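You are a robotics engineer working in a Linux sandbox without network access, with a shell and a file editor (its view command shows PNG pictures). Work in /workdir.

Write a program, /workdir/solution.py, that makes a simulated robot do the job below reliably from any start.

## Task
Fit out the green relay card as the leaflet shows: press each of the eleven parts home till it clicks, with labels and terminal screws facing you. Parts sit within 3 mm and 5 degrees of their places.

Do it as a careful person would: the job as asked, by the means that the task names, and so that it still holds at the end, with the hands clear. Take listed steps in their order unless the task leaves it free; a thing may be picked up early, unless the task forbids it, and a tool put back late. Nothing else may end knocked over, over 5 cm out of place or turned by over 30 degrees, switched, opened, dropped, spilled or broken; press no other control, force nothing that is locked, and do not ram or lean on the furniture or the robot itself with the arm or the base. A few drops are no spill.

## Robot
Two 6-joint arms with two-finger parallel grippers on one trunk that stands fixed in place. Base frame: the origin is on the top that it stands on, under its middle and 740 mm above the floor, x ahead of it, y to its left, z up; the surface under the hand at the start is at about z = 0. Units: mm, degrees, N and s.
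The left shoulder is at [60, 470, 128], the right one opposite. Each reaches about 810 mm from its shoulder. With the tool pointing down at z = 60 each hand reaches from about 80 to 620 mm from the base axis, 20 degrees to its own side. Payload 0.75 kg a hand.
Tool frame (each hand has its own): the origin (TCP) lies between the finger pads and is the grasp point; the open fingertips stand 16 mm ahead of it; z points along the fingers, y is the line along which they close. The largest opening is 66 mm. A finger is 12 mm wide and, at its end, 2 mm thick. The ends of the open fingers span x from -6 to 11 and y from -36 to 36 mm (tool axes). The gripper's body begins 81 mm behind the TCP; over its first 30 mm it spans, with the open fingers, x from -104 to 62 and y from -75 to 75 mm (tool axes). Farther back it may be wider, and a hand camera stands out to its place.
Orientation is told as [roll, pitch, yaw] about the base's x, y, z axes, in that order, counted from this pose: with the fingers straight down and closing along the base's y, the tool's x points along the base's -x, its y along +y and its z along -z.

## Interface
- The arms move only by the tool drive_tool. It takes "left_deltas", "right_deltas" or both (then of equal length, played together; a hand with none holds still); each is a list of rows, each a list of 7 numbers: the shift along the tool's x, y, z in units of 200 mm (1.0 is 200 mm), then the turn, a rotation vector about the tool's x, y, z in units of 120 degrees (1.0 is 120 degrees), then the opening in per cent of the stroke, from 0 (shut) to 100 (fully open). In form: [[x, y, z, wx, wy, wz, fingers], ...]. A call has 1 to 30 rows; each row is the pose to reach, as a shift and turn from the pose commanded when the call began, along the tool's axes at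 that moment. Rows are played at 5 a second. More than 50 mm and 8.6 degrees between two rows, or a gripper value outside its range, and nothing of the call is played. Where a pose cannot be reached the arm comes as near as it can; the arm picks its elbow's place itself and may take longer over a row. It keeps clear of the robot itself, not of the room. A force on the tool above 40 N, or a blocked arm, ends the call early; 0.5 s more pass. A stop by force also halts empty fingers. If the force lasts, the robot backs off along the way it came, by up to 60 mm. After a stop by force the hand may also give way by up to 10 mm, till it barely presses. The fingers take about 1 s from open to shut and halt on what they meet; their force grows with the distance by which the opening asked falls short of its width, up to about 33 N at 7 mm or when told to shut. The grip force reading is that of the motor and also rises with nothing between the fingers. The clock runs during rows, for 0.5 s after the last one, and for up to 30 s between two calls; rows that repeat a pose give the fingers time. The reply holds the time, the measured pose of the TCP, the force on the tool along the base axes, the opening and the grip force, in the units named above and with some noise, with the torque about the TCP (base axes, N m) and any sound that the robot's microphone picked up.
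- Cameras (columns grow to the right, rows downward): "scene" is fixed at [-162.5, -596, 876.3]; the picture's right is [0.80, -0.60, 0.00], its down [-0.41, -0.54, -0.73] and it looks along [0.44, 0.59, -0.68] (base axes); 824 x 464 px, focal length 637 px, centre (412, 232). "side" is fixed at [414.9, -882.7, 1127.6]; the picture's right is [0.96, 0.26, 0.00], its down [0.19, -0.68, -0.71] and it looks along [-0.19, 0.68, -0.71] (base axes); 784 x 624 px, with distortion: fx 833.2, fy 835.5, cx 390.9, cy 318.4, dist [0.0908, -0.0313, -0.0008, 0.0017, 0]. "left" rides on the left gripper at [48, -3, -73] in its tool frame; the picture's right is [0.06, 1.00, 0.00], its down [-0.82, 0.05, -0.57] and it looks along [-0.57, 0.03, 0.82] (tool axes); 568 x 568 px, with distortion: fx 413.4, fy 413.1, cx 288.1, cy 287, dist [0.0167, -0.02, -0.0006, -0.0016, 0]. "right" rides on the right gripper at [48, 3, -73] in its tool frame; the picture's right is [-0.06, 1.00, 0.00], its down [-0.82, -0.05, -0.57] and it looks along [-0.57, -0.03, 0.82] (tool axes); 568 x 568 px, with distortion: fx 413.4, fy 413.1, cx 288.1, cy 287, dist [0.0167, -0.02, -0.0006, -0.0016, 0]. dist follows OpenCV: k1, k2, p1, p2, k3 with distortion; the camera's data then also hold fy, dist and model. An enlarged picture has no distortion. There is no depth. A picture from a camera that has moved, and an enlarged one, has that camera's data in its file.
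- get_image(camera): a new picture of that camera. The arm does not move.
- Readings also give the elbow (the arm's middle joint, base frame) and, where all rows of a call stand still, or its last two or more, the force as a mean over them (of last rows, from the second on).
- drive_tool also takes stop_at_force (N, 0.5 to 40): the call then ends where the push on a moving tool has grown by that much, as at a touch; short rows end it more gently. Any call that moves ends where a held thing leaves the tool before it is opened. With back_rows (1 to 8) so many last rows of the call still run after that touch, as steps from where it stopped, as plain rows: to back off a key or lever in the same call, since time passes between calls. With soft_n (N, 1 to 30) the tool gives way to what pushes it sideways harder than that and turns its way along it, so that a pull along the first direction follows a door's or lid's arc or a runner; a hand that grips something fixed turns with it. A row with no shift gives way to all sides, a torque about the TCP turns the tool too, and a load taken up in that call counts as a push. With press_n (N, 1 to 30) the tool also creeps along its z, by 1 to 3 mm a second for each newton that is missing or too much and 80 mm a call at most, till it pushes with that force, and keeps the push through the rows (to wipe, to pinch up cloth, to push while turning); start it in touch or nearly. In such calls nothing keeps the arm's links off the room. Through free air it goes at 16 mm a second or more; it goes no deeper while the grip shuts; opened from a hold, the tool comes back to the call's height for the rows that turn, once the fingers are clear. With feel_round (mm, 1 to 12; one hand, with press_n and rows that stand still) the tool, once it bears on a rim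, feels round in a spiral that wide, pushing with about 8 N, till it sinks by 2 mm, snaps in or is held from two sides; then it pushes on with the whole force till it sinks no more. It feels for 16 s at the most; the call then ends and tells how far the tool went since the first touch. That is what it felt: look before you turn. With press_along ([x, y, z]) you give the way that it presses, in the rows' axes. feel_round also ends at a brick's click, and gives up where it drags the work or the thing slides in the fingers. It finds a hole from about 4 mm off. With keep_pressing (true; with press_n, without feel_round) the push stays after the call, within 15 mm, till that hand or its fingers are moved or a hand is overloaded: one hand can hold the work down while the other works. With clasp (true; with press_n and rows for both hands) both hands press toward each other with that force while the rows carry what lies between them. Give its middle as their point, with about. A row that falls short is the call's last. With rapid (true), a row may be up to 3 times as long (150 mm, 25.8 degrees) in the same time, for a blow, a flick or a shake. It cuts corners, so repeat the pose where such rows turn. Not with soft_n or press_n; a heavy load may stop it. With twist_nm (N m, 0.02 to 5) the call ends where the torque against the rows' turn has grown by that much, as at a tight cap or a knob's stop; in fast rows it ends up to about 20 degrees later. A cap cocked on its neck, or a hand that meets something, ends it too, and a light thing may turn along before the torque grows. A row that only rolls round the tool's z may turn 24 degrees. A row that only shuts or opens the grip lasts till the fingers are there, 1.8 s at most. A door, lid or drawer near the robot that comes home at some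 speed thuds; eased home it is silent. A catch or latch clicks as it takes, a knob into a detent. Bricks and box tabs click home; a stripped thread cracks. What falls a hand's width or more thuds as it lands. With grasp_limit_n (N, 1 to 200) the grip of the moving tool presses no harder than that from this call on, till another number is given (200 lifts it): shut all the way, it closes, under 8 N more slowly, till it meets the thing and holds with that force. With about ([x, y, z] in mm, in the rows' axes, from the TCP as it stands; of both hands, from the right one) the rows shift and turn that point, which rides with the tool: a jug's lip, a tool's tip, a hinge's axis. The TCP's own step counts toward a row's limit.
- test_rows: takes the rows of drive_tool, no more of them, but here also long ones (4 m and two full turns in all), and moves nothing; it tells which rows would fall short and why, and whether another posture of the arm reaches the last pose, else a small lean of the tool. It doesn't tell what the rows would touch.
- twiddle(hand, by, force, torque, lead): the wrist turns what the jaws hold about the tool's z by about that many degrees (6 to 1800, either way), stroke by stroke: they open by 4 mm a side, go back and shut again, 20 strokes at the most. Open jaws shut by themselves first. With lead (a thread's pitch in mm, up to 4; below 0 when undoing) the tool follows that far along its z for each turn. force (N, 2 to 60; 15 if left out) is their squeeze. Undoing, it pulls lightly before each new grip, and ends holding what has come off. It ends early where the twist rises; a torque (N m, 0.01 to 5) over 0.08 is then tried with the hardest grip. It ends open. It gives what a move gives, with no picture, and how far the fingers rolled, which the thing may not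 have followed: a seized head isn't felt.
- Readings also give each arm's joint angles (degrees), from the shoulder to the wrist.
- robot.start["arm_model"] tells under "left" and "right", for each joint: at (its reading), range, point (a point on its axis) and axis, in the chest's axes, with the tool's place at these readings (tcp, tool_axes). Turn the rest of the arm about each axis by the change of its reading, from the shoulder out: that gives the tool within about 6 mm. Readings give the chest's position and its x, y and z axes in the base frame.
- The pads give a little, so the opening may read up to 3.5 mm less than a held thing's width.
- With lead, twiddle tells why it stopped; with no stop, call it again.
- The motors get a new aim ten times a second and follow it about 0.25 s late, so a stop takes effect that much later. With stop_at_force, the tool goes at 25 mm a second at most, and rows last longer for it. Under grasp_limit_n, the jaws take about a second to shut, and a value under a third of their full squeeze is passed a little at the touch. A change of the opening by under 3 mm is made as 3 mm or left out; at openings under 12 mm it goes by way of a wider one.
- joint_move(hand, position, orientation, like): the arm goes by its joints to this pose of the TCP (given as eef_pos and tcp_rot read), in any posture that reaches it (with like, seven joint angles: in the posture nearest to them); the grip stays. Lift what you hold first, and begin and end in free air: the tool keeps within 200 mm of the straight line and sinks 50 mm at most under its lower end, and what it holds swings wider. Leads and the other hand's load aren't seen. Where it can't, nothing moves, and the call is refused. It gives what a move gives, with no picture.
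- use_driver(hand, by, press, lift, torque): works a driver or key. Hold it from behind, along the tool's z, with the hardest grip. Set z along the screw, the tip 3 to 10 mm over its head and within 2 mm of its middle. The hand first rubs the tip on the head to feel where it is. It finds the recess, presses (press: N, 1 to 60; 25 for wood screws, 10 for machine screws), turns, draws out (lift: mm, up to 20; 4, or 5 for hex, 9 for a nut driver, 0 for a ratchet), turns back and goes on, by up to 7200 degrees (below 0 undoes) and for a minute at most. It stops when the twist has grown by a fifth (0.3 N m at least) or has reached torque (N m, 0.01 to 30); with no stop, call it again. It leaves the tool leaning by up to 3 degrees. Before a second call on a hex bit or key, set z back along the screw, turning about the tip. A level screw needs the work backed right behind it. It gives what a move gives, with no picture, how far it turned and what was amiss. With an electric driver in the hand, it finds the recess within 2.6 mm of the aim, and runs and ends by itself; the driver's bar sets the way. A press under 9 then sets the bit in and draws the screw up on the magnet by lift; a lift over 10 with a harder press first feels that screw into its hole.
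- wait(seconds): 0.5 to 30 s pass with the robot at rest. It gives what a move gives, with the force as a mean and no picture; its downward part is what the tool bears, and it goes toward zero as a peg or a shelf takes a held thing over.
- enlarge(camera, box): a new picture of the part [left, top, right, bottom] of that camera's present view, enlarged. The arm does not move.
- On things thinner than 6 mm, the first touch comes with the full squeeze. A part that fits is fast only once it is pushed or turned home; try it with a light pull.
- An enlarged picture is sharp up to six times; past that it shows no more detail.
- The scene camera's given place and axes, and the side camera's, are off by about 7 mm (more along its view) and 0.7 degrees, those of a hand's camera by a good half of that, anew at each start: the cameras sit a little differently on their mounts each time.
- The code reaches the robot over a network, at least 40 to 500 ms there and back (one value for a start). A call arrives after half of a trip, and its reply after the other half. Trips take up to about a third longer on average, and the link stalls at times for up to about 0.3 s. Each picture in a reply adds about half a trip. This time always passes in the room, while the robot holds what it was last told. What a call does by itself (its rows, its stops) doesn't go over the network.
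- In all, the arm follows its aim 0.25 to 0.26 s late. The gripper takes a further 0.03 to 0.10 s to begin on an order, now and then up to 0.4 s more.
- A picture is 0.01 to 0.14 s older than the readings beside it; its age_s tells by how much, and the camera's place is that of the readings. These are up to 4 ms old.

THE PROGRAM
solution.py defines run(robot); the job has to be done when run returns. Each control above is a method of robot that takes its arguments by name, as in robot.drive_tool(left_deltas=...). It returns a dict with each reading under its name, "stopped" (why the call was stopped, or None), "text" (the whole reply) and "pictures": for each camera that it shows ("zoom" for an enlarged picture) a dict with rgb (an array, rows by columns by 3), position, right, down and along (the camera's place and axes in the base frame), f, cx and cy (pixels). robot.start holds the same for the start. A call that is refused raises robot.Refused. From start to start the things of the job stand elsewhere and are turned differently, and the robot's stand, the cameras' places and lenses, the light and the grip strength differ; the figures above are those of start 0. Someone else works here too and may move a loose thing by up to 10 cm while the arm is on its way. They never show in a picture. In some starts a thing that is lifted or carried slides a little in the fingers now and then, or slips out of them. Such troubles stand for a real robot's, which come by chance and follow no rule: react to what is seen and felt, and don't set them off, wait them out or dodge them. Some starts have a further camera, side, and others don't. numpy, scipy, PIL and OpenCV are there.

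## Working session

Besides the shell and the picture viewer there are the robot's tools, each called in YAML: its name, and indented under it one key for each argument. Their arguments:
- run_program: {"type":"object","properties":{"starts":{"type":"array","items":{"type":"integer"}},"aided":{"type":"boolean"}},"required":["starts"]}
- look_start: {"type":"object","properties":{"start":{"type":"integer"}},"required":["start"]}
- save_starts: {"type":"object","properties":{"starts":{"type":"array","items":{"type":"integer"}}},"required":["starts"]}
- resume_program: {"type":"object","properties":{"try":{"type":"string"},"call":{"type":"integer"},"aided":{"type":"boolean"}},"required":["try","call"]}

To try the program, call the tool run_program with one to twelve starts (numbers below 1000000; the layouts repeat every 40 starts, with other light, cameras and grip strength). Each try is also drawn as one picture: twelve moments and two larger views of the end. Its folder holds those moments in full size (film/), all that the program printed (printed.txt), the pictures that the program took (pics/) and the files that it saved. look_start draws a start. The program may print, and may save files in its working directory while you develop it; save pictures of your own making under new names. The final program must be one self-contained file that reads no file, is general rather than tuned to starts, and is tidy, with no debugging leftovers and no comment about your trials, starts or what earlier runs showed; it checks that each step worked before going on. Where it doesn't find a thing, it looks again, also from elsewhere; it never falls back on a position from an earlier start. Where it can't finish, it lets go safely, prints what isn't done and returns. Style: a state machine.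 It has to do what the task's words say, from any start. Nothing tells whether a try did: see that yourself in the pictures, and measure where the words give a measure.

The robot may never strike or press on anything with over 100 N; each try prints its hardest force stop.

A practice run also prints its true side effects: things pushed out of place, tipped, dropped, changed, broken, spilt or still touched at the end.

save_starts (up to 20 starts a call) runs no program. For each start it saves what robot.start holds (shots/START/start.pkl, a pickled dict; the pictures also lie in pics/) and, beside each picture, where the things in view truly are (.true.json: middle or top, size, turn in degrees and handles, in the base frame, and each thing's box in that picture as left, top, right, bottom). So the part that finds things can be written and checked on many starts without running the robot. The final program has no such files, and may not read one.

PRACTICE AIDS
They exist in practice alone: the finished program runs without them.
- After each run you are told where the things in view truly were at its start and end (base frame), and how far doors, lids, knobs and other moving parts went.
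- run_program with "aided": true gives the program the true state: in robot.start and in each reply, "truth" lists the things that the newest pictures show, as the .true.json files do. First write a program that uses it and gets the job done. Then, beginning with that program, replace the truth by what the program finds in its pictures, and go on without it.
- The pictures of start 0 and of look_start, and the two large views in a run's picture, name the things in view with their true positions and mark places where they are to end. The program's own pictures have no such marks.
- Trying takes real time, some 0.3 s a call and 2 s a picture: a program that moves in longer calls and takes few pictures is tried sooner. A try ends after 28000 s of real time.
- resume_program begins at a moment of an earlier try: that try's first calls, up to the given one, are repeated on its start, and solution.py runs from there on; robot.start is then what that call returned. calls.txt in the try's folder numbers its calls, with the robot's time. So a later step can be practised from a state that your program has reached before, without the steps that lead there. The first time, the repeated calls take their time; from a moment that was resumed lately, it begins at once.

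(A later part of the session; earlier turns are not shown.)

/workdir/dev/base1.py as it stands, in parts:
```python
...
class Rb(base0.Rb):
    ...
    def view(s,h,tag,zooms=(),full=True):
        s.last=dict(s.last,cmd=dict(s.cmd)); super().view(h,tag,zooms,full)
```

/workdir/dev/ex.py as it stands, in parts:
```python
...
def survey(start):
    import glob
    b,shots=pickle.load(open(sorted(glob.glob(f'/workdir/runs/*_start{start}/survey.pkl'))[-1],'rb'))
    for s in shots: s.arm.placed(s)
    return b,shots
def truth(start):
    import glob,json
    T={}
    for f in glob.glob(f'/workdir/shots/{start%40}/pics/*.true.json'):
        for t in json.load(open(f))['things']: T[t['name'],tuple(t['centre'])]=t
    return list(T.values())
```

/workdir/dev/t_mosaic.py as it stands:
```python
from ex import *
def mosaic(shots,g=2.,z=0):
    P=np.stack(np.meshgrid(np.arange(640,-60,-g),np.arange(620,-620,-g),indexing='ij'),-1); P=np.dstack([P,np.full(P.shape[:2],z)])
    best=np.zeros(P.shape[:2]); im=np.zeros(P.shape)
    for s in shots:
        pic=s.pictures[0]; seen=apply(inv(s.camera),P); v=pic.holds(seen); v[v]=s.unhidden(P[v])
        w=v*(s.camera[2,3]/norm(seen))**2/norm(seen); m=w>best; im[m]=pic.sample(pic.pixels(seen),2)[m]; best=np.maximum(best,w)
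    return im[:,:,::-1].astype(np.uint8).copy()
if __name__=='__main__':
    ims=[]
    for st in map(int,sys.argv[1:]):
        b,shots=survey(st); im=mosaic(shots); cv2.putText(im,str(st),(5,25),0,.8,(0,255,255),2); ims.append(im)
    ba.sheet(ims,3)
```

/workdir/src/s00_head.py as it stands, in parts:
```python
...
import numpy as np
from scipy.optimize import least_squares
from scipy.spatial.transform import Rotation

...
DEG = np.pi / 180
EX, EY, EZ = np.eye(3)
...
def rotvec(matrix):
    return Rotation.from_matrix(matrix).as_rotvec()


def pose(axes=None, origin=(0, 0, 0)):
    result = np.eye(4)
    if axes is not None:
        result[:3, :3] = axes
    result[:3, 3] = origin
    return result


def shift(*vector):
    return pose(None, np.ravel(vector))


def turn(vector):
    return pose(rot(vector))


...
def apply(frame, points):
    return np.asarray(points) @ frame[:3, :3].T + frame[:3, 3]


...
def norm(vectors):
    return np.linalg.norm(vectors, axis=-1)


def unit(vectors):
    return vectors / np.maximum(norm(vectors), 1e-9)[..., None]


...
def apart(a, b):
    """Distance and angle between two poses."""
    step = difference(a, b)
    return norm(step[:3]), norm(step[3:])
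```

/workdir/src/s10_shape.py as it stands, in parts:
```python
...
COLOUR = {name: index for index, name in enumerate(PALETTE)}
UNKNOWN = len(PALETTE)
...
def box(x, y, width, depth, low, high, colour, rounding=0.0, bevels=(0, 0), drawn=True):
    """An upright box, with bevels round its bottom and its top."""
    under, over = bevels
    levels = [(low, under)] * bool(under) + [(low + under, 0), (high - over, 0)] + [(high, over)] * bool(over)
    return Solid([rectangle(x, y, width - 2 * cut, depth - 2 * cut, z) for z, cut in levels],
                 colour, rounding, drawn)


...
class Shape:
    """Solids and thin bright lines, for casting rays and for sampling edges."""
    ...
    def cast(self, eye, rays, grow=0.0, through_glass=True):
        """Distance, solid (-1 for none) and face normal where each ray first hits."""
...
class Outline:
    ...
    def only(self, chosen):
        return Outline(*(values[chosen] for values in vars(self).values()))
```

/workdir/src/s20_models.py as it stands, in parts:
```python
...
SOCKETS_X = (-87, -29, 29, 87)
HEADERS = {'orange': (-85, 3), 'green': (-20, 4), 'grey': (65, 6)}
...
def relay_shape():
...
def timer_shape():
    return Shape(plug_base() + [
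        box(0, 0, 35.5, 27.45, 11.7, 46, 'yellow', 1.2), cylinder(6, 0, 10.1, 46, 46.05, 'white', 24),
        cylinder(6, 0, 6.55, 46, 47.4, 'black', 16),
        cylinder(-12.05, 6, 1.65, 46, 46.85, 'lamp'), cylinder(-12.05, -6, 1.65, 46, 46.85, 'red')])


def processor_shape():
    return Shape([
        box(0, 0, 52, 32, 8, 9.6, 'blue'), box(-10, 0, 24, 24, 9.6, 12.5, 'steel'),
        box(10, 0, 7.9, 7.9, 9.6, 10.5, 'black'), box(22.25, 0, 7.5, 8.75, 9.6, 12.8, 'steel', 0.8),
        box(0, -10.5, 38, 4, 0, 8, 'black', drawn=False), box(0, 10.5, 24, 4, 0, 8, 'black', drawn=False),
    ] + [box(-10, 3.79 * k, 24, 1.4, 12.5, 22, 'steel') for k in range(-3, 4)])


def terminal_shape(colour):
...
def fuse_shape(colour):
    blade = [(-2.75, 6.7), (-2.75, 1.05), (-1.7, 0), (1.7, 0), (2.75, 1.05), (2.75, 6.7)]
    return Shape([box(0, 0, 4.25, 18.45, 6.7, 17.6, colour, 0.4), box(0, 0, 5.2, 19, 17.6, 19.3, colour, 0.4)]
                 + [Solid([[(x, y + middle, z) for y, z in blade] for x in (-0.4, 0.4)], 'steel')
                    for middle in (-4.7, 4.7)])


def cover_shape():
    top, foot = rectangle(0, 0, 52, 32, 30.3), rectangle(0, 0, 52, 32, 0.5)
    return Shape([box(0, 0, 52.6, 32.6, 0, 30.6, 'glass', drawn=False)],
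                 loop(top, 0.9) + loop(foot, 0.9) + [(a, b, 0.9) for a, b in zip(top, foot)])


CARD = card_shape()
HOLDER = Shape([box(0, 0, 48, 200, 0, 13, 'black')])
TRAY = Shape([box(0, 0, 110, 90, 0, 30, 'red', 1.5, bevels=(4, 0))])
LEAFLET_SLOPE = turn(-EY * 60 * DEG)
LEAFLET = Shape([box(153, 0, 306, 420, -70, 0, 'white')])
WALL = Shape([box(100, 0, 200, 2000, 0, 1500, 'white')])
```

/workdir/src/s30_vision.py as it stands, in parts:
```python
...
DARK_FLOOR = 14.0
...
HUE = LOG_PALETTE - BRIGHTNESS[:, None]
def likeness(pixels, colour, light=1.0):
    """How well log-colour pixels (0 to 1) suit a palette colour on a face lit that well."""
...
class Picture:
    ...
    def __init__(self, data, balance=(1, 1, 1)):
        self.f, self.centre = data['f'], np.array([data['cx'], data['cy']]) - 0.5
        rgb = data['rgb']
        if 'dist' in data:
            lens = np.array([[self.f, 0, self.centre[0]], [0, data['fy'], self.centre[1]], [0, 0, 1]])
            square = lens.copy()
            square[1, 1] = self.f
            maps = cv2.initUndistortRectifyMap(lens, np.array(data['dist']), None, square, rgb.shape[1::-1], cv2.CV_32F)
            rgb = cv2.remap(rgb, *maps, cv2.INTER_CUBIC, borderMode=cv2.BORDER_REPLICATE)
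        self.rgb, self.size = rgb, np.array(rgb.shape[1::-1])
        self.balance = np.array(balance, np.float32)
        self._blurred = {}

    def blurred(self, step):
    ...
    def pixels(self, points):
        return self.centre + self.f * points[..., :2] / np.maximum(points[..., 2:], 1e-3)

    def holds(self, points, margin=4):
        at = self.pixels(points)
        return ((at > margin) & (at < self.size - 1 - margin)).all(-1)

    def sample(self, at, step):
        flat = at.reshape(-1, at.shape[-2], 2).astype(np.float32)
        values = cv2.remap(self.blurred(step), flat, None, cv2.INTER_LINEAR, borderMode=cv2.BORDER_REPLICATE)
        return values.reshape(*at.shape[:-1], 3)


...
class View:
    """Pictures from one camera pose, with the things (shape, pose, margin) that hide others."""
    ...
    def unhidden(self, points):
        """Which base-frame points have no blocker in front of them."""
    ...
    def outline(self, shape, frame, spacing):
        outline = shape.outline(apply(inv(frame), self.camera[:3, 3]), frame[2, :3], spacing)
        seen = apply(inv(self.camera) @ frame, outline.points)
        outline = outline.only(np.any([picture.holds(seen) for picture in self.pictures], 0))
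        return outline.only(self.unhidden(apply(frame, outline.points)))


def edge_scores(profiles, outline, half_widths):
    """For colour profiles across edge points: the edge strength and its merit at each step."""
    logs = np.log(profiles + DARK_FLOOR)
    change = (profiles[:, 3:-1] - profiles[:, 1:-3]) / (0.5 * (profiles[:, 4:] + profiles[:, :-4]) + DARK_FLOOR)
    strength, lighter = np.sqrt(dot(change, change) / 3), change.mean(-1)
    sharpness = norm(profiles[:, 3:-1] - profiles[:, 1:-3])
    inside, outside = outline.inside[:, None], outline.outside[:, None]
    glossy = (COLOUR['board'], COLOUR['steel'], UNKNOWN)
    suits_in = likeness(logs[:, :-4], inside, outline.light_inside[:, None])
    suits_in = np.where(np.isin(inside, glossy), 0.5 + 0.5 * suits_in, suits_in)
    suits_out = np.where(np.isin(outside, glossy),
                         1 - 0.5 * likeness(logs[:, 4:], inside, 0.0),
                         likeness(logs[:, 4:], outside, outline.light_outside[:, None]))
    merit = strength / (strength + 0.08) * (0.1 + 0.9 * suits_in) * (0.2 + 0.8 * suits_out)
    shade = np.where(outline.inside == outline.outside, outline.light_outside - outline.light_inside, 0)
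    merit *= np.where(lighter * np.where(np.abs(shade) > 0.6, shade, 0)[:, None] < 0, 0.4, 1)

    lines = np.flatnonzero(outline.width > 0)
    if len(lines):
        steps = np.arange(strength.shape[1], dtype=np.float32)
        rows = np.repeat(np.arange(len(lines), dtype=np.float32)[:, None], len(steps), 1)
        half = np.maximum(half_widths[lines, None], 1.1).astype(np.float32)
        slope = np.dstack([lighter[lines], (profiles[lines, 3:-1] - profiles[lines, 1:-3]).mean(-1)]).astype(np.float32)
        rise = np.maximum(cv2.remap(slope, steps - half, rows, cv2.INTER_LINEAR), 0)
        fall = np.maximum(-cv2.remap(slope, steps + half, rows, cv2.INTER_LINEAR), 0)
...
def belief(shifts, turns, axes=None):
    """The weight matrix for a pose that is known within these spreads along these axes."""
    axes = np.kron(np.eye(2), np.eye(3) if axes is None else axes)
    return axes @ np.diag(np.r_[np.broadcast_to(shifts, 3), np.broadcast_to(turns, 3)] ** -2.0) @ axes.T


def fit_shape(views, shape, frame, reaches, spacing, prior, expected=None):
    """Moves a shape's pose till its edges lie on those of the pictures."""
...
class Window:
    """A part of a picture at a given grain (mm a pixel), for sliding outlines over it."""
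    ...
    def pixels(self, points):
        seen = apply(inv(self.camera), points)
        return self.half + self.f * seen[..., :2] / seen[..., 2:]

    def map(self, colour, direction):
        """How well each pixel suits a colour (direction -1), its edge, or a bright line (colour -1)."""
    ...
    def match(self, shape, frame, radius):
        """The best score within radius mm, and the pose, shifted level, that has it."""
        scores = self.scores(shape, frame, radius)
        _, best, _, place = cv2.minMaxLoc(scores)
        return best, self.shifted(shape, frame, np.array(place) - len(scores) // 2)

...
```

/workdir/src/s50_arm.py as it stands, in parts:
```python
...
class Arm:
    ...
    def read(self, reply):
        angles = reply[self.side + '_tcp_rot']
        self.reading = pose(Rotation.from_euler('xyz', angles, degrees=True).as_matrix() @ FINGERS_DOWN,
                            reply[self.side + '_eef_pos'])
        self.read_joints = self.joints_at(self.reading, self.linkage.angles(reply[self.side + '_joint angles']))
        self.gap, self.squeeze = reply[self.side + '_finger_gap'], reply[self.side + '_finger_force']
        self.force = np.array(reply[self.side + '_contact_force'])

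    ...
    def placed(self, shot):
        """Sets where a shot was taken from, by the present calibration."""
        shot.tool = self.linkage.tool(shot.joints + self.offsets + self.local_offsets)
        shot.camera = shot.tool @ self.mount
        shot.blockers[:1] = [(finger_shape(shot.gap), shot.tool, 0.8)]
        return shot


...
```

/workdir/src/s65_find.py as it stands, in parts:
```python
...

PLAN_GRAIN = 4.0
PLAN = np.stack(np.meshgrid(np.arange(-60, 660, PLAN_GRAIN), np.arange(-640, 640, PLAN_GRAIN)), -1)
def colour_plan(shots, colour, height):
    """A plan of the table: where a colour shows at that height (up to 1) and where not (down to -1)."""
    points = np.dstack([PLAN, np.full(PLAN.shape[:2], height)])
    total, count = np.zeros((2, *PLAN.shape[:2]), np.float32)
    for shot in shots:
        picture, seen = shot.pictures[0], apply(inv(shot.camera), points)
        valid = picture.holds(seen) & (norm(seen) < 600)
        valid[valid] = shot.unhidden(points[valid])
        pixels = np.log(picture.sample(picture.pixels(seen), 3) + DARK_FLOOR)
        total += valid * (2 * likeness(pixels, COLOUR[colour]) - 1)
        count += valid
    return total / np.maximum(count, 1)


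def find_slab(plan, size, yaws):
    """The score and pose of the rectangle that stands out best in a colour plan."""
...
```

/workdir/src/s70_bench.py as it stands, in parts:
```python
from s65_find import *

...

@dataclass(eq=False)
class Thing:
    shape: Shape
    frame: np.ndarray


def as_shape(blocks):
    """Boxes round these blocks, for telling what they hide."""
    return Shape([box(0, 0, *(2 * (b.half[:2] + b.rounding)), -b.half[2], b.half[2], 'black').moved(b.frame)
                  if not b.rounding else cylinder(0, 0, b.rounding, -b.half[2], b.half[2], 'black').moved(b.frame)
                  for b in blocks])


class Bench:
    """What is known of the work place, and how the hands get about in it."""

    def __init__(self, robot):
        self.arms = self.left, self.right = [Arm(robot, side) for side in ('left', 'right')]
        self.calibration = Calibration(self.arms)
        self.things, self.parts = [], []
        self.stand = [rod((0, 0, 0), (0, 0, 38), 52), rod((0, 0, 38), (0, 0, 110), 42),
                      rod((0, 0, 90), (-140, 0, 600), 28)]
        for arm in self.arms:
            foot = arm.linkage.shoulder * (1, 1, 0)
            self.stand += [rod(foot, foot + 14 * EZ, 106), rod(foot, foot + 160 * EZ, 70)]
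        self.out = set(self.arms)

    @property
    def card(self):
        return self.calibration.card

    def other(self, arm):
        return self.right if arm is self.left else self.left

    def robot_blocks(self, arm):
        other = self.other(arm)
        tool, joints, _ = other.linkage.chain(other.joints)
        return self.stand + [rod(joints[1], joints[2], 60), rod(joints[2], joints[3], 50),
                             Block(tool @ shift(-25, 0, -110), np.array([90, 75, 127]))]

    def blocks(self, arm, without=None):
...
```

View /workdir/v/a.png

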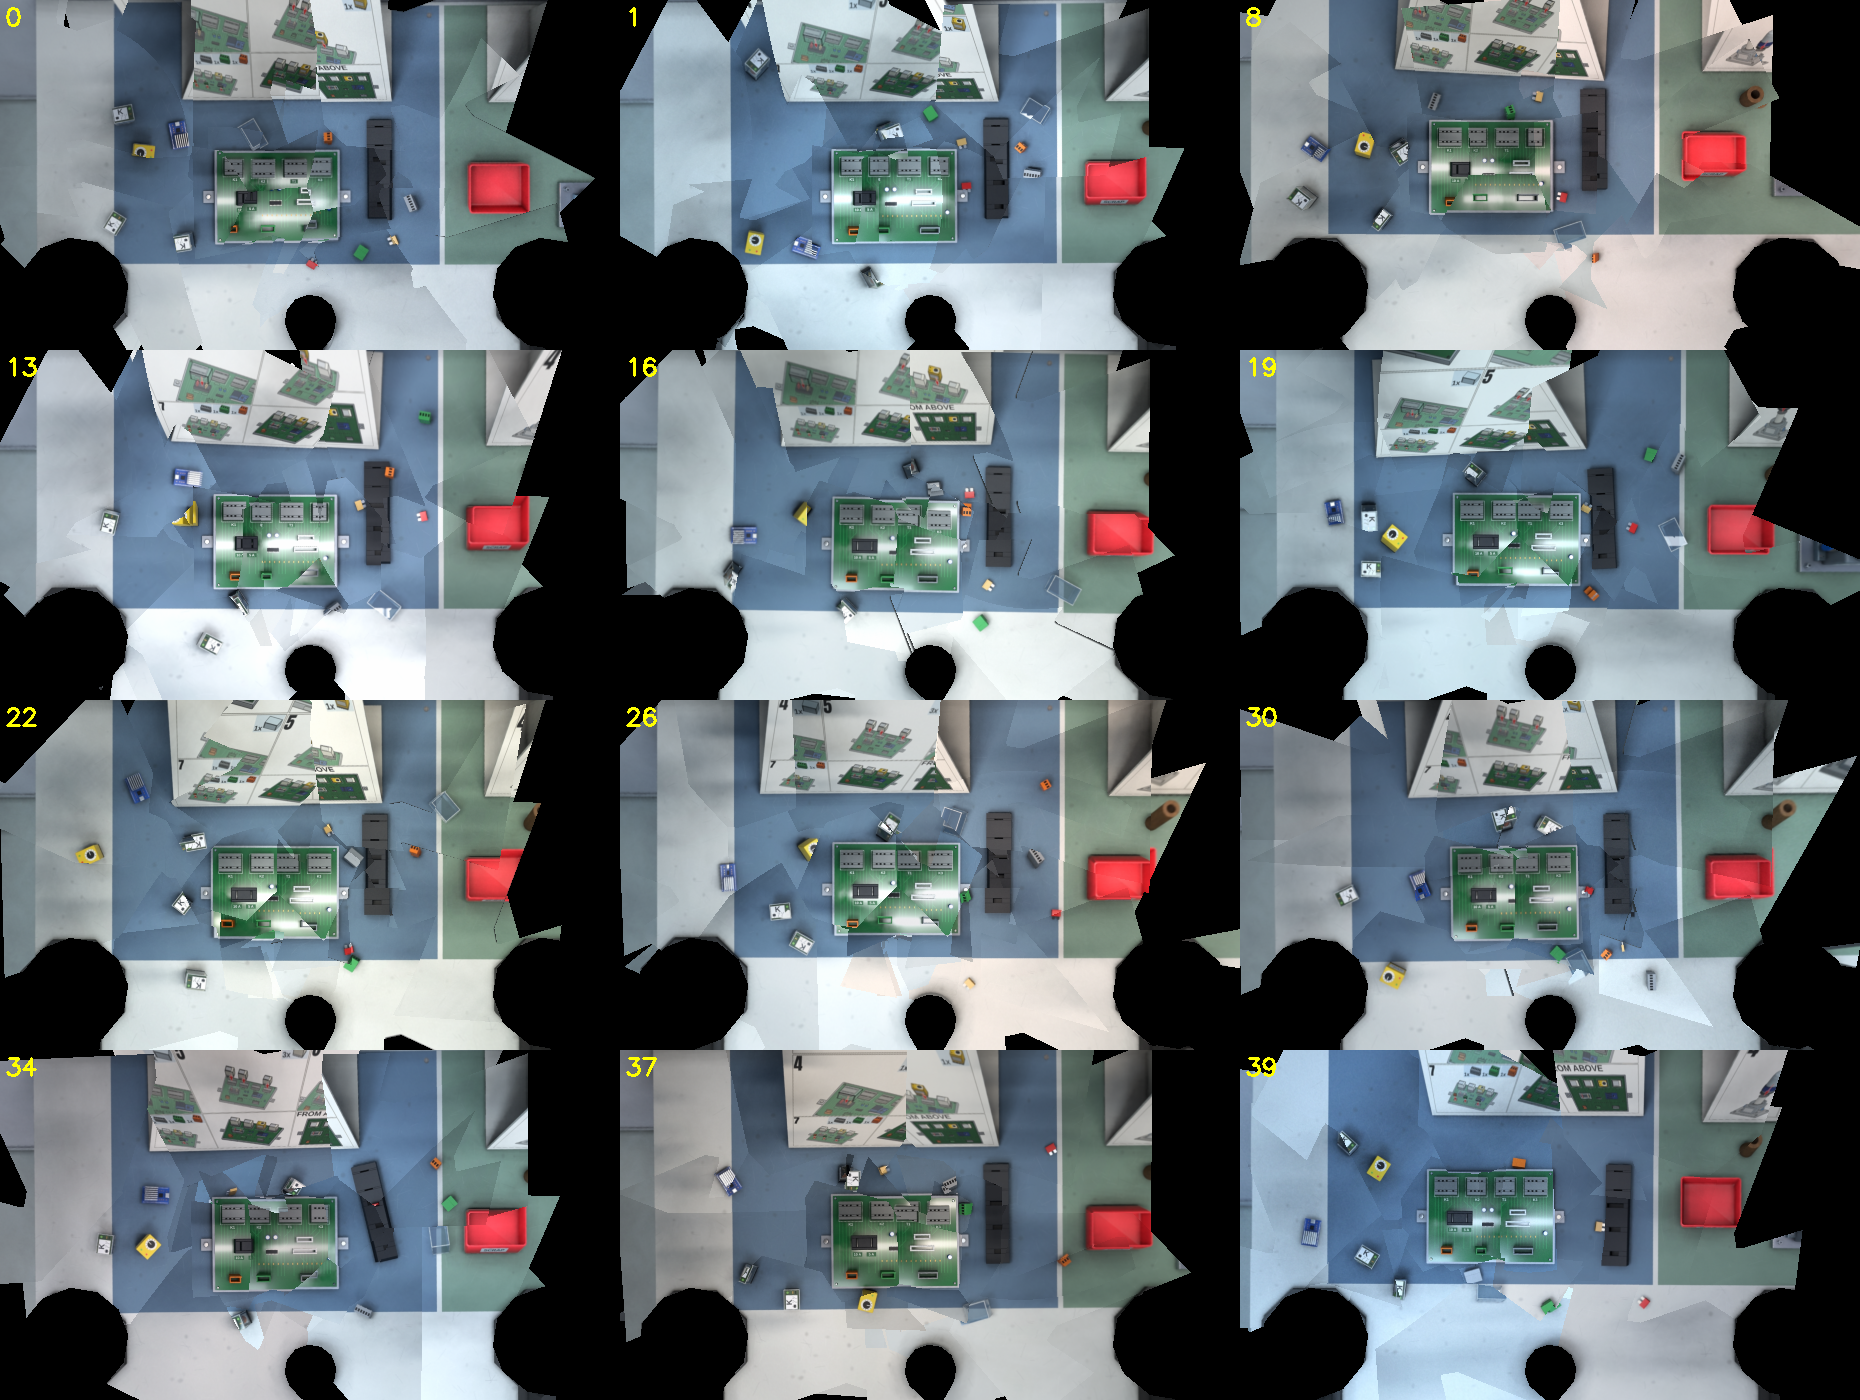

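```bash
cd /workdir/dev && cat > t_odd.py <<'E'
from ex import *
for st in range(40):
    T=truth(st); o=[]
    names=[t['name'] for t in T]
    for t in T:
        n=t['name']
        if n in('leaflet','clogged element'): continue
        usual=90 if 'fuse'==n[-4:] or 'green' in n else 0
        if abs(t['tilt']-usual)>2 or t['foot_top_z'][0]>0.6 or (n in('parts holder','scrap tray') and abs(t['yaw']+90)>4): o.append(f"{n.split()[0]}{t['centre']} t{t['tilt']} y{t['yaw']:.0f} z{t['foot_top_z']}".replace('.0',''))
    if o: print(st,len([n for n in names if n not in('leaflet','clogged element','parts holder','scrap tray')]),'; '.join(o))
for st in (0,8,26,39):
    b,shots=survey(st)
    for s in shots:
        P=apply(b.card,np.array([(x+dx,55+dy,26) for x in SOCKETS_X for dx in(-15,-8,0,8,15) for dy in(-2,2)])); pic=s.pictures[0]; seen=apply(inv(s.camera),P); v=pic.holds(seen)&s.unhidden(P)
        if v.sum()>10:
            c=np.log(pic.sample(pic.pixels(seen[v])[None],2)[0]+DARK_FLOOR); c=np.median(c,0); print(st,s.arm.side,c.mean().round(2),c-c.mean()-HUE[COLOUR['socket']])
E
python t_odd.py
```

```text
1 11 red[271, -74, 4] t99 y-176 z[0, 8]
8 11 green[407, 86, 14] t15 y-164 z[0, 29]
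13 11 orange[387, -161, 17] t1 y171 z[4, 29]; green[494, -231, 12] t0 y-100 z[0, 25]
16 11 grey[366, -7, 8] t90 y-83 z[0, 15]
19 11 orange[150, -77, 8] t90 y134 z[0, 15]; beige[319, -67, 9] t144 y-27 z[0, 18]
21 11 parts[338, -165, 7] t0 y-80 z[0, 13]
22 11 grey[323, -84, 8] t90 y50 z[0, 15]
24 11 parts[277, -106, 7] t0 y-76 z[0, 13]
26 11 green[243, -68, 12] t50 y-165 z[-3, 28]
30 11 red[254, -76, 7] t98 y89 z[0, 15]
34 11 red[338, -134, 12] t33 y-167 z[3, 22]; parts[319, -132, 7] t0 y-77 z[0, 13]
37 11 green[319, -70, 8] t47 y-180 z[-6, 22]
39 11 orange[406, 64, 8] t90 y-8 z[0, 15]; grey[188, 154, 8] t90 y-74 z[0, 15]
0 left 4.99 [ 0.01  0.01 -0.02]
0 left 4.99 [ 0.01  0.01 -0.02]
0 left 4.98 [ 0.01  0.01 -0.02]
0 left 4.8 [-0.    0.01 -0.  ]
0 left 4.88 [ 0.    0.01 -0.01]
0 right 4.95 [-0.02  0.01  0.02]
0 right 4.96 [-0.02  0.01  0.01]
0 right 5.0 [-0.01  0.01  0.  ]
0 right 5.02 [-0.01  0.01  0.  ]
8 left 4.92 [ 0.02  0.01 -0.03]
8 left 4.95 [ 0.04  0.01 -0.05]
8 left 5.01 [ 0.03  0.01 -0.04]
8 left 4.82 [ 0.03  0.01 -0.04]
8 left 4.92 [ 0.04  0.01 -0.05]
8 left 4.97 [ 0.03  0.01 -0.04]
8 right 4.93 [ 0.07 -0.   -0.06]
8 right 5.07 [ 0.08 -0.01 -0.07]
8 right 5.0 [ 0.08 -0.01 -0.07]
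26 left 5.03 [ 0.01  0.01 -0.02]
26 left 5.12 [ 0.01  0.02 -0.02]
26 left 5.03 [ 0.02  0.01 -0.03]
26 left 4.87 [-0.01  0.01 -0.  ]
26 right 5.03 [ 0.06  0.01 -0.07]
26 right 5.13 [ 0.07  0.01 -0.08]
26 right 5.16 [ 0.07  0.01 -0.08]
39 left 5.05 [-0.09  0.01  0.07]
39 left 5.0 [-0.08  0.01  0.07]
39 left 4.91 [-0.09  0.01  0.08]
39 left 4.81 [-0.09  0.01  0.07]
39 left 4.94 [-0.09  0.01  0.08]
39 right 4.95 [ 0.    0.   -0.01]
39 right 4.95 [ 0.  0. -0.]
39 right 4.93 [-0.01  0.    0.  ]
```

```bash
cd /workdir && python - <<'E'
import re
p='src/s30_vision.py'; s=open(p).read()
s=s.replace('''        self.balance = np.array(balance, np.float32)
        self._blurred = {}
''','''        self.set_balance(balance)

    def set_balance(self, balance):
        self.balance, self._blurred = np.array(balance, np.float32), {}
''')
s=s.replace('''    merit *= np.where(lighter * np.where(np.abs(shade) > 0.6, shade, 0)[:, None] < 0, 0.4, 1)
''','''    shade = shade + 2.0 * (outline.inside == COLOUR['black']) - 2.0 * (outline.outside == COLOUR['black'])
    merit *= np.where(lighter * np.where(np.abs(shade) > 0.6, shade, 0)[:, None] < 0, 0.4, 1)
''')
s=s.replace('''        return outline.only(self.unhidden(apply(frame, outline.points)))
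''','''        return outline.only(self.unhidden(apply(frame, outline.points)))

    def colours(self, points, step=2):
        """The log colours in which base-frame points show, and which of them do show."""
        picture, seen = self.pictures[0], apply(inv(self.camera), points)
        shown = picture.holds(seen)
        shown[shown] = self.unhidden(points[shown])
        return np.log(picture.sample(picture.pixels(seen), step) + DARK_FLOOR), shown

    def colour_match(self, shape, frame):
        """How well (0 to 1) the faces of a shape have the colours that the picture shows."""
        eye = apply(inv(frame), self.camera[:3, 3])
        across = np.linalg.svd([shape.middle - eye])[2][1:]
        spread = (shape.corners - shape.middle) @ across.T
        grid = np.stack(np.meshgrid(*np.linspace(spread.min(0), spread.max(0), 22).T), -1).reshape(-1, 2)
        rays = unit(shape.middle + grid @ across - eye)
        distance, hit, normal = (values for values in shape.cast(eye, rays))
        if (hit < 0).all():
            return None
        pixels, shown = self.colours(apply(frame, eye + rays[hit >= 0] * distance[hit >= 0, None]), 1)
        suits = likeness(pixels, shape.colours[hit[hit >= 0]], normal[hit >= 0] @ frame[2, :3] / 2)
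        return suits @ shown / max(shown.sum(), 1)
''')
s=s.replace("distance, hit, normal = (values for values in shape.cast(eye, rays))","distance, hit, normal = shape.cast(eye, rays)")
open(p,'w').write(s)

p='src/s65_find.py'; s=open(p).read()
s=s.replace('''        picture, seen = shot.pictures[0], apply(inv(shot.camera), points)
        valid = picture.holds(seen) & (norm(seen) < 600)
        valid[valid] = shot.unhidden(points[valid])
        pixels = np.log(picture.sample(picture.pixels(seen), 3) + DARK_FLOOR)
''','''        pixels, valid = shot.colours(points)
        valid &= norm(points - shot.camera[:3, 3]) < 600
''')
s+='''

def colour_balance(shot, card):
    """The gains that take a camera's colour cast out, going by the grey sockets."""
    points = np.array([(x + step, 55, 26) for x in SOCKETS_X for step in range(-16, 17, 4)])
    pixels, shown = shot.colours(apply(card, points))
    if shown.sum() < 8:
        return shot.pictures[0].balance
    colour = np.median(pixels[shown], 0)
    return shot.pictures[0].balance * np.exp(HUE[COLOUR['socket']] - colour + colour.mean())
'''
open(p,'w').write(s)
p='dev/ex.py'; s=open(p).read()
s=s.replace('''    for s in shots: s.arm.placed(s)
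    return b,shots''','''    for s in shots:
        s.arm.placed(s)
        if not hasattr(s.arm,'balance'): s.arm.balance=colour_balance(s,b.card)
        s.pictures[0].set_balance(s.arm.balance)
    return b,shots''')
open(p,'w').write(s)
E
cat > dev/t_furn.py <<'E'
from ex import *
from t_mosaic import mosaic
ims=[]
for st in map(int,sys.argv[1:]):
    b,shots=survey(st); t=time.time(); T={t['name']:t for t in truth(st)}
    out=[]
    for name,shape,col,h in(('parts holder',HOLDER,'black',13),('scrap tray',TRAY,'red',25)):
        sc,F=find_slab(colour_plan(shots,col,h),(shape.high-shape.low)[:2],np.arange(-180,0,5)*DEG)
        f=fit_shape(shots,shape,F,[8,5,3,2],4,belief((10,10,.1),(1e-3,1e-3,.2)))
        print(st,name,round(sc,2),round(f.quality,2),f.frame[:2,3],rotvec(f.frame[:3,:3])[2]/DEG,T.get(name,{}).get('centre'),T.get(name,{}).get('yaw'))
    plan=colour_plan(shots,'white',3)*(PLAN[...,0]>b.card[0,3]+100)
    for k in range(2):
        sc,F=find_slab(plan,(12,420),np.arange(-8,8.1,1)*DEG); print('  leaflet',round(sc,2),F[:2,3],rotvec(F[:3,:3])[2]/DEG,[t['centre'] for t in truth(st) if t['name']=='leaflet'] if k else '')
        plan=plan*(np.abs(PLAN[...,1]-F[1,3])>250)
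    print(time.time()-t)
E
cd dev; python t_furn.py 0 1 8 13 34 39
```

```text
0 parts holder 0.76 0.68 [ 303.62 -137.8 ] -89.75236683315528 [310.0, -135.0, 7.0] -90.0
0 scrap tray 0.96 0.64 [ 272.59 -367.94] -89.72361114323911 [280.0, -365.0, 15.0] -90.0
  leaflet 0.67 [448.  48.] 0.0 
  leaflet 0.3 [652. 428.] 0.0 [[541.0, -560.0, 133.0]]
1.2314679622650146
1 parts holder 0.74 0.76 [ 304.96 -131.72] -89.73703579655478 [310.0, -135.0, 7.0] -90.0
1 scrap tray 0.82 0.42 [ 275.06 -361.38] -89.65810633217248 [280.0, -365.0, 15.0] -90.0
  leaflet 0.65 [444.  76.] 0.0 
  leaflet 0.26 [ 636. -196.] 4.999999999999999 [[541.0, 70.0, 133.0]]
1.1315100193023682
8 parts holder 0.74 0.8 [361.86 -87.52] -90.05700688912054 [360.0, -85.0, 7.0] -90.0
8 scrap tray 0.89 0.47 [ 332.09 -316.86] -89.75906712150521 [330.0, -315.0, 15.0] -90.0
  leaflet 0.67 [496. 100.] -3.0000000000000004 
  leaflet 0.17 [416. 636.] 0.0 [[584.0, 99.0, 133.0]]
1.2663071155548096
13 parts holder 0.77 0.67 [ 312.43 -135.34] -90.055378088641 [310.0, -135.0, 7.0] -90.0
13 scrap tray 0.79 0.33 [ 282.76 -365.79] -89.0637607608952 [280.0, -365.0, 15.0] -90.0
  leaflet 0.66 [456.  72.] -3.0000000000000004 
  leaflet 0.35 [ 648. -280.] -3.0000000000000004 [[541.0, 68.0, 133.0]]
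1.151254415512085
34 parts holder 0.73 0.74 [ 319.05 -130.  ] -76.63463374393965 [319.0, -132.0, 7.0] -77.0
34 scrap tray 0.82 0.39 [ 278.47 -361.92] -89.42646277472679 [280.0, -365.0, 15.0] -90.0
  leaflet 0.61 [448. 116.] 0.9999999999999998 
  leaflet 0.3 [ 644. -232.] -0.9999999999999998 [[541.0, 112.0, 133.0]]
1.1149225234985352
39 parts holder 0.81 0.89 [ 311.25 -135.  ] -91.37688517848673 [310.0, -135.0, 7.0] -91.0
39 scrap tray 0.9 0.76 [ 330.78 -315.59] -90.26942290200375 [330.0, -315.0, 15.0] -90.0
  leaflet 0.7 [516.  24.] 0.0 
  leaflet 0.17 [416. 636.] 0.0 [[591.0, -510.0, 133.0]]
1.1562983989715576
```

```bash
cd /workdir && python - <<'E'
p='src/s00_head.py'; s=open(p).read()
s=s.replace("from scipy.optimize import least_squares\n","from scipy.spatial import ConvexHull\n")
open(p,'w').write(s)
p='src/s20_models.py'; s=open(p).read()
s+='''

@dataclass(eq=False)
class Kind:
    """A kind of part and how it sits on the card."""
    name: str
    shape: Shape
    colour: str        # the colour by which it stands out, if any
    seats: list        # where its origin lies when it is home
    travel: float      # how far it goes from meeting its socket till it is home
    keyed: bool = True

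    def __post_init__(self):
        self.hull = ConvexHull(self.shape.corners)
        self.twins = [np.eye(4)] if self.keyed else [np.eye(4), turn(EZ * np.pi)]

    def rests(self):
        """The directions, in its own frame, that may point down when it lies on something level."""
        normals, heights = self.hull.equations[:, :3], -(self.hull.equations @ np.r_[self.shape.middle, 1])
        feet = self.shape.middle + normals * heights[:, None]
        steady = (feet @ normals.T + self.hull.equations[:, 3]).max(1) < 0.15
        rests = [-EZ]
        for normal in normals[steady][np.argsort(heights[steady])]:
            if all(normal @ twin[:3, :3] @ rest < np.cos(14 * DEG) for rest in rests for twin in self.twins):
                rests.append(normal)
        return rests

    def gap(self, first, second):
        """Distance and angle between two of its poses."""
        middle = shift(self.shape.middle)
        return min((apart(first @ twin @ middle, second @ middle) for twin in self.twins), key=lambda pair: pair[1])


KINDS = [  # in the leaflet's order
    Kind('processor module', processor_shape(), 'blue', [(55, -3, 17)], 7),
    Kind('red fuse', fuse_shape('red'), 'red', [(-75, -3, 21.3)], 6.7, keyed=False),
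    Kind('beige fuse', fuse_shape('beige'), 'beige', [(-49, -3, 21.3)], 6.7, keyed=False),
    Kind('fuse cover', cover_shape(), None, [(-62, -3, 16)], 12, keyed=False),
    Kind('relay', relay_shape(), None, [(SOCKETS_X[k], 55, 20) for k in (0, 1, 3)], 6),
    Kind('timer module', timer_shape(), 'yellow', [(SOCKETS_X[2], 55, 20)], 6),
] + [Kind(colour + ' terminal block', terminal_shape(colour), None if colour == 'grey' else colour,
          [(HEADERS[colour][0], -65.1, 18.7)], 8.3) for colour in ('grey', 'green', 'orange')]
'''
open(p,'w').write(s)
E
cd dev; python -c "
from ex import *
for k in KINDS: print(k.name,np.array(k.rests()).round(2).tolist())
"
```

```text
processor module [[-0.0, -0.0, -1.0], [0.36, 0.0, 0.93], [0.0, 0.0, 1.0], [-0.0, 0.95, 0.3], [0.0, -0.95, 0.3], [-0.0, -0.92, -0.4], [-0.0, 0.92, -0.4], [-0.95, -0.0, 0.31], [1.0, 0.0, 0.0]]
red fuse [[-0.0, -0.0, -1.0], [1.0, -0.0, -0.04], [-0.0, 1.0, -0.03], [0.0, 0.0, 1.0], [-0.0, -0.95, -0.3]]
beige fuse [[-0.0, -0.0, -1.0], [1.0, -0.0, -0.04], [-0.0, 1.0, -0.03], [0.0, 0.0, 1.0], [-0.0, -0.95, -0.3]]
fuse cover [[-0.0, -0.0, -1.0], [0.0, 0.0, 1.0], [0.0, 1.0, 0.0], [1.0, 0.0, 0.0]]
relay [[-0.0, -0.0, -1.0], [-0.0, -1.0, 0.01], [-0.0, 1.0, 0.01], [1.0, 0.0, 0.01], [-1.0, -0.0, 0.01], [0.0, 0.0, 1.0]]
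timer module [[-0.0, -0.0, -1.0], [0.0, -1.0, 0.01], [0.0, 1.0, 0.01], [-1.0, -0.0, 0.01], [1.0, 0.0, 0.01], [0.0, -0.0, 1.0]]
grey terminal block [[-0.0, -0.0, -1.0], [0.0, -1.0, -0.01], [-0.0, 1.0, 0.0], [-0.0, -0.72, -0.69], [-0.0, -0.0, 1.0], [1.0, 0.0, 0.0], [-1.0, 0.0, 0.0]]
green terminal block [[-0.0, -0.0, -1.0], [0.0, -1.0, -0.01], [-0.0, 1.0, 0.0], [-0.0, -0.72, -0.69], [1.0, 0.0, 0.0], [-1.0, 0.0, 0.0], [-0.0, -0.0, 1.0]]
orange terminal block [[-0.0, -0.0, -1.0], [0.0, -1.0, -0.01], [-0.0, 1.0, 0.0], [1.0, 0.0, 0.0], [-1.0, 0.0, 0.0], [-0.0, -0.72, -0.69], [-0.0, -0.0, 1.0]]
```

```bash
cd /workdir && python - <<'E'
p='src/s20_models.py'; s=open(p).read()
s=s.replace("TRAY = Shape([box(0, 0, 110, 90, 0, 30, 'red', 1.5, bevels=(4, 0))])","""TRAY = Shape([box(0, 0, 104, 84, 0, 2.5, 'red', drawn=False)] + [box(x, 0, 3, 90, 1, 30, 'red') for x in (-53.5, 53.5)]
             + [box(0, y, 110, 3, 1, 30, 'red') for y in (-43.5, 43.5)])""")
s=s.replace('''@dataclass(eq=False)
class Kind:''','''@dataclass(eq=False)
class Thing:
    shape: Shape
    frame: np.ndarray

    @property
    def middle(self):
        return apply(self.frame, self.shape.middle)


@dataclass(eq=False)
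class Kind:''')
open(p,'w').write(s)
p='src/s70_bench.py'; s=open(p).read()
s=s.replace('''@dataclass(eq=False)
class Thing:
    shape: Shape
    frame: np.ndarray


''','').replace('from s65_find','from s66_detect')
open(p,'w').write(s)
p='src/s65_find.py'; s=open(p).read()
s+='''

def find_box(shots, shape, colour):
    """The holder or the tray, or None."""
    plan = colour_plan(shots, colour, 0.85 * shape.high[2])
    score, frame = find_slab(plan, (shape.high - shape.low)[:2], np.arange(0, 180, 5) * DEG)
    if score < 0.45:
        return None
    return Thing(shape, fit_shape(shots, shape, frame, [8, 5, 3, 2], 4, belief((10, 10, 0.1), (1e-3, 1e-3, 0.2))).frame)


def find_leaflets(shots, card):
    """The leaflets that stand behind the card, and the wall behind them."""
    behind = PLAN[..., 0] - card[0, 3]
    plan = colour_plan(shots, 'white', 3) * (behind > 100) * (behind < 270) * (PLAN[..., 1] < card[1, 3] + 305)
    things = []
    while len(things) < 2:
        score, foot = find_slab(plan, (12, 420), np.arange(-8, 9) * DEG)
        if things and score < 0.04:
            break
        things.append(Thing(LEAFLET, foot @ shift(-7, 0, 0) @ LEAFLET_SLOPE))
        plan = plan * (np.abs(PLAN[..., 1] - foot[1, 3]) > 330)
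    return things + [Thing(WALL, shift(things[0].frame[0, 3] + 185, 0, 0))]
'''
open(p,'w').write(s)
E
cat > src/s66_detect.py <<'E'
from s65_find import *


# ---------------------------------------------------------------- finding parts

LYING = belief((6, 6, 1.5), (1.5 * DEG, 1.5 * DEG, 15 * DEG))
ANYHOW = belief(10, 15 * DEG)


def among(shot, things, middle, radius):
    """A shot as a view in which these things may hide what lies within radius of middle."""
    eye = shot.camera[:3, 3]
    near = [thing for thing in things
            if norm(np.cross(thing.middle - eye, unit(middle - eye))) < thing.shape.radius + radius]
    return View(shot.camera, shot.pictures, shot.blockers + [(thing.shape, thing.frame, -0.3) for thing in near])


def corner_map(logs, weights, sigma):
    """Where a picture has edges in more than one direction."""
    du, dv = (cv2.Sobel(logs, cv2.CV_32F, *order, scale=1 / 8) for order in ((1, 0), (0, 1)))
    products = np.dstack([dot(du, du), dot(du, dv), dot(dv, dv)])
    energy = products[..., 0] + products[..., 2]
    strong = np.maximum(energy - 4 * np.median(energy), 0) / (energy + 1e-9)
    uu, uv, vv = cv2.split(cv2.GaussianBlur(products * (weights * strong / (energy + 0.003))[..., None], (0, 0), sigma))
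    return 4 * (uu + vv - np.hypot(uu - vv, 2 * uv))


class Lookout:
    """Tells where a shot shows something that the known things do not account for."""

    def __init__(self, shot, things):
        self.shot, picture = shot, shot.pictures[0]
        steps = np.arange(0.5, picture.size[0] - 1, 2)
        grid = np.stack(np.meshgrid(steps, steps), -1)
        self.logs = np.log(picture.sample(grid, 1.4) + DARK_FLOOR)
        self.rays = unit(np.dstack([(grid - picture.centre) / picture.f, np.ones(grid.shape[:2])])) @ shot.camera[:3, :3].T
        self.points = shot.camera[:3, 3] + self.rays * (shot.camera[2, 3] - 10) / np.maximum(-self.rays[..., 2:], 0.01)
        self.clearness = (np.clip((560 - norm(self.points - shot.camera[:3, 3])) / 400, 0, 1) * -self.rays[..., 2]) ** 0.3
        self.weights = ((self.points[..., :2] > TABLE[0]) & (self.points[..., :2] < TABLE[1])).all(-1).astype(np.float32)
        self.expected = np.full(grid.shape[:2], UNKNOWN)
        for shape, frame, margin in shot.blockers:
            self.blank(Thing(shape, frame), margin + 1)
        for thing in things:
            if thing.shape in (CARD, HOLDER, TRAY):
                self.expected = np.minimum(self.expected, self.render(thing, 0))
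            else:
                self.blank(thing, 3 + 0.04 * thing.shape.radius)

    def render(self, thing, margin):
        rays = self.rays[1::3, 1::3]
        hit = thing.shape.cast(apply(inv(thing.frame), self.shot.camera[:3, 3]),
                               rays.reshape(-1, 3) @ thing.frame[:3, :3], margin, False)[1]
        return cv2.resize(thing.shape.colours[hit].reshape(rays.shape[:2]).astype(np.uint8),
                          self.weights.shape, interpolation=cv2.INTER_NEAREST)

    def blank(self, thing, margin):
        self.weights *= self.render(thing, margin) == UNKNOWN

    def hints(self, kind):
        """Places where a part of this kind may lie: their promise, this shot and the point."""
        if kind.colour:
            alike = likeness(LOG_PALETTE, COLOUR[kind.colour]) > 0.2
            alike[UNKNOWN] = False
        else:
            alike = np.arange(UNKNOWN + 1) < UNKNOWN
        weights = self.weights * (1 - 0.9 * cv2.dilate(alike[self.expected].astype(np.float32), np.ones((7, 7))))
        sigma = 0.3 * kind.shape.radius
        if kind.colour:
            suits = likeness(self.logs, COLOUR[kind.colour], 0.5) ** 2
            promise = cv2.GaussianBlur(suits * weights, (0, 0), sigma) * np.sqrt(np.maximum(
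                corner_map(self.logs, self.weights * cv2.dilate(suits, np.ones((5, 5))), sigma), 0))
        else:
            promise = corner_map(self.logs, weights, sigma)
        size = 2 * int(sigma) + 1
        peaks = (promise == cv2.dilate(promise, np.ones((size, size)))) & (promise > 0.02)
        whole = cv2.GaussianBlur(self.weights, (0, 0), 1.5 * sigma, borderType=cv2.BORDER_CONSTANT)
        return [(value, self.shot, point) for value, point in zip((promise * self.clearness * whole ** 2)[peaks], self.points[peaks])]


def standing(down):
    """Axes that point this direction of a thing straight down."""
    return Rotation.align_vectors([-EZ], [down])[0].as_matrix()


def spread_directions(count):
    heights = (2 * np.arange(count) + 1) / count - 1
    angles = np.arange(count) * np.pi * (3 - np.sqrt(5))
    return np.c_[np.sqrt(1 - heights[:, None] ** 2) * np.c_[np.cos(angles), np.sin(angles)], heights]


def guesses(view, kind, point, radius, downs, count):
    """The poses, along the line of sight to point, in which a kind's outline suits a view best."""
    shape, eye = kind.shape, view.camera[:3, 3]
    grain = max(shape.radius / 28, 0.9 * norm(point - eye) / view.pictures[0].f)
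    window = Window(view, view.pictures[0], point, 1.15 * shape.radius + radius + 3, grain)
    found = []
    for down in downs:
        upright = standing(down)
        height = max((shape.corners - shape.middle) @ down)
        middle = eye + (point - eye) * (eye[2] - height) / (eye[2] - point[2])
        for yaw in np.arange(0, 360, 12) * DEG:
            found.append(window.match(shape, pose(rot(EZ * yaw) @ upright, middle) @ shift(-shape.middle), radius))
    best = []
    for score, frame in sorted(found, key=lambda entry: -entry[0]):
        if len(best) < count and all(kind.gap(frame, other)[1] > 28 * DEG for _, other in best):
            best.append((score, frame))
    return best


def rated(views, shape, frame, prior):
    """A rating (0 to 1) and the pose for a shape that is fitted to these views."""
    spacing = shape.radius / 16
    frame = fit_shape(views, shape, frame, [4, 3, 2, 1.5], spacing, prior).frame
    fits = [fit_shape([view], shape, frame, [1.2, 0.8], spacing, prior + belief(1, 1.5 * DEG)) for view in views]
    colours = [view.colour_match(shape, fit.frame) for view, fit in zip(views, fits)]
    marks = [fit.quality if colour is None else 0.65 * fit.quality + 0.35 * colour for fit, colour in zip(fits, colours)]
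    seen = np.array([fit.support / max(fit.quality, 0.01) for fit in fits])
    return marks @ seen / max(seen.sum(), 5 * shape.radius), fits[0].frame


def readings(views, kind, point, radius, downs, count=5):
    """The ways in which a part may lie near point, with their ratings, the best one first."""
    found = [rated(views, kind.shape, frame, LYING) for _, frame in guesses(views[0], kind, point, radius, downs, count)]
    for index, (rating, frame) in enumerate(found):
        if rating > max(entry[0] for entry in found) - 0.15:
            loose, frame = rated(views, kind.shape, frame, ANYHOW)
            found[index] = max(found[index], (loose - 0.04, frame), key=lambda entry: entry[0])
    return sorted(found, key=lambda entry: -entry[0])
E
sed -i 's/^PLAN_GRAIN = 4.0/TABLE = np.array([(-30, -400), (600, 560)])\nPLAN_GRAIN = 4.0/' src/s65_find.py
cat > dev/t_det.py <<'E'
from ex import *
for st in map(int,sys.argv[1:]):
    b,shots=survey(st); t0=time.time(); T=truth(st)
    things=[Thing(CARD,b.card),find_box(shots,HOLDER,'black'),find_box(shots,TRAY,'red')]+find_leaflets(shots,b.card)
    print(st,[t.frame[:2,3].round().tolist() for t in things[3:]])
    L=[Lookout(s,things) for s in shots]; print(time.time()-t0)
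    for kind in sorted(KINDS,key=lambda k:(k.colour is None,'cover' in k.name)):
        t0=time.time(); H=sorted([h for l in L for h in l.hints(kind)],key=lambda h:-h[0]); t1=time.time()
        tr=np.array([t['centre'] for t in T if kind.name in t['name']]); done=[]; o=[];got=[]
        for v,s,p in H:
            if any(norm(np.cross(d-s.camera[:3,3],unit(p-s.camera[:3,3])))<20 for d in done): continue
            r=readings([among(s,things,p,40)],kind,p,.5*kind.shape.radius,kind.rests())
            m=apply(r[0][1],kind.shape.middle); done.append(m if r[0][0]>.6 else p); ok=norm(tr-m).min()<15
            o.append(f"{'*' if ok else ''}{v:.2f}:{r[0][0]:.2f}/{r[1][0]:.2f}")
            if ok: got.append(Thing(kind.shape,r[0][1]))
            if len(done)>=3+len(kind.seats): break
        for g in got:
            things.append(g)
            for l in L: l.blank(g,3)
        print('  ',kind.name[:6],' '.join(o),f'{t1-t0:.1f} {time.time()-t1:.1f}')
E
cd dev; export OMP_NUM_THREADS=1 OPENBLAS_NUM_THREADS=1; python t_det.py 0 >/tmp/a & python t_det.py 39 >/tmp/b; wait; cat /tmp/a /tmp/b
```

```text
0 [[441.0, 48.0], [453.0, -557.0], [626.0, 0.0]]
2.012345314025879
   proces *0.46:0.70/0.45 *0.36:0.61/0.45 0.34:0.60/0.48 0.13:0.42/0.37 0.4 3.4
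   red fu *0.78:0.86/0.63 0.12:0.64/0.54 0.10:0.41/0.37 0.06:0.39/0.38 0.3 1.3
   beige  *0.65:0.84/0.58 0.39:0.32/0.32 0.37:0.53/0.51 0.29:0.07/0.07 0.3 1.2
   timer  *0.54:0.86/0.51 0.4 0.5
   green  *0.51:0.85/0.77 0.11:0.22/0.20 0.11:0.46/0.41 0.10:0.48/0.43 0.3 1.7
   orange *0.82:0.66/0.57 0.07:0.01/0.01 0.07:0.33/0.05 0.3 1.2
   relay *2.31:0.63/0.50 *2.23:0.84/0.52 *1.99:0.81/0.49 1.23:0.27/0.23 0.83:0.39/0.33 0.83:0.38/0.35 0.1 3.2
   grey t *1.86:0.93/0.69 1.30:0.42/0.33 1.12:0.42/0.41 1.04:0.46/0.44 0.1 1.9
   fuse c *0.77:0.82/0.82 *0.74:0.82/0.82 0.58:0.38/0.38 0.56:0.41/0.41 0.2 1.1
39 [[509.0, 24.0], [497.0, -516.0], [694.0, 0.0]]
1.9054462909698486
   proces *0.31:0.75/0.58 0.16:0.51/0.40 0.16:0.46/0.40 0.15:0.37/0.32 0.4 3.5
   red fu *0.60:0.84/0.67 0.13:0.63/0.43 0.13:0.54/0.47 0.11:0.35/0.28 0.2 1.2
   beige  *0.63:0.91/0.65 0.28:0.49/0.26 0.27:0.52/0.47 0.26:0.12/0.10 0.2 1.0
   timer  *0.48:0.81/0.56 0.01:0.28/0.25 0.4 0.9
   green  *0.69:0.72/0.72 0.15:0.36/0.26 0.15:0.27/0.26 0.12:0.40/0.27 0.3 1.8
   orange *0.64:0.86/0.59 0.08:0.10/0.09 0.07:0.38/0.37 0.3 1.2
   relay *2.24:0.74/0.51 *2.23:0.71/0.45 *1.98:0.73/0.49 1.31:0.28/0.27 1.28:0.32/0.28 1.27:0.27/0.27 0.1 3.7
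   grey t *1.56:0.72/0.63 1.50:0.58/0.50 1.35:0.52/0.50 1.17:0.23/0.22 0.1 2.2
   fuse c 1.02:0.56/0.56 *0.71:0.59/0.59 0.65:0.42/0.42 0.54:0.32/0.19 0.1 1.1
```

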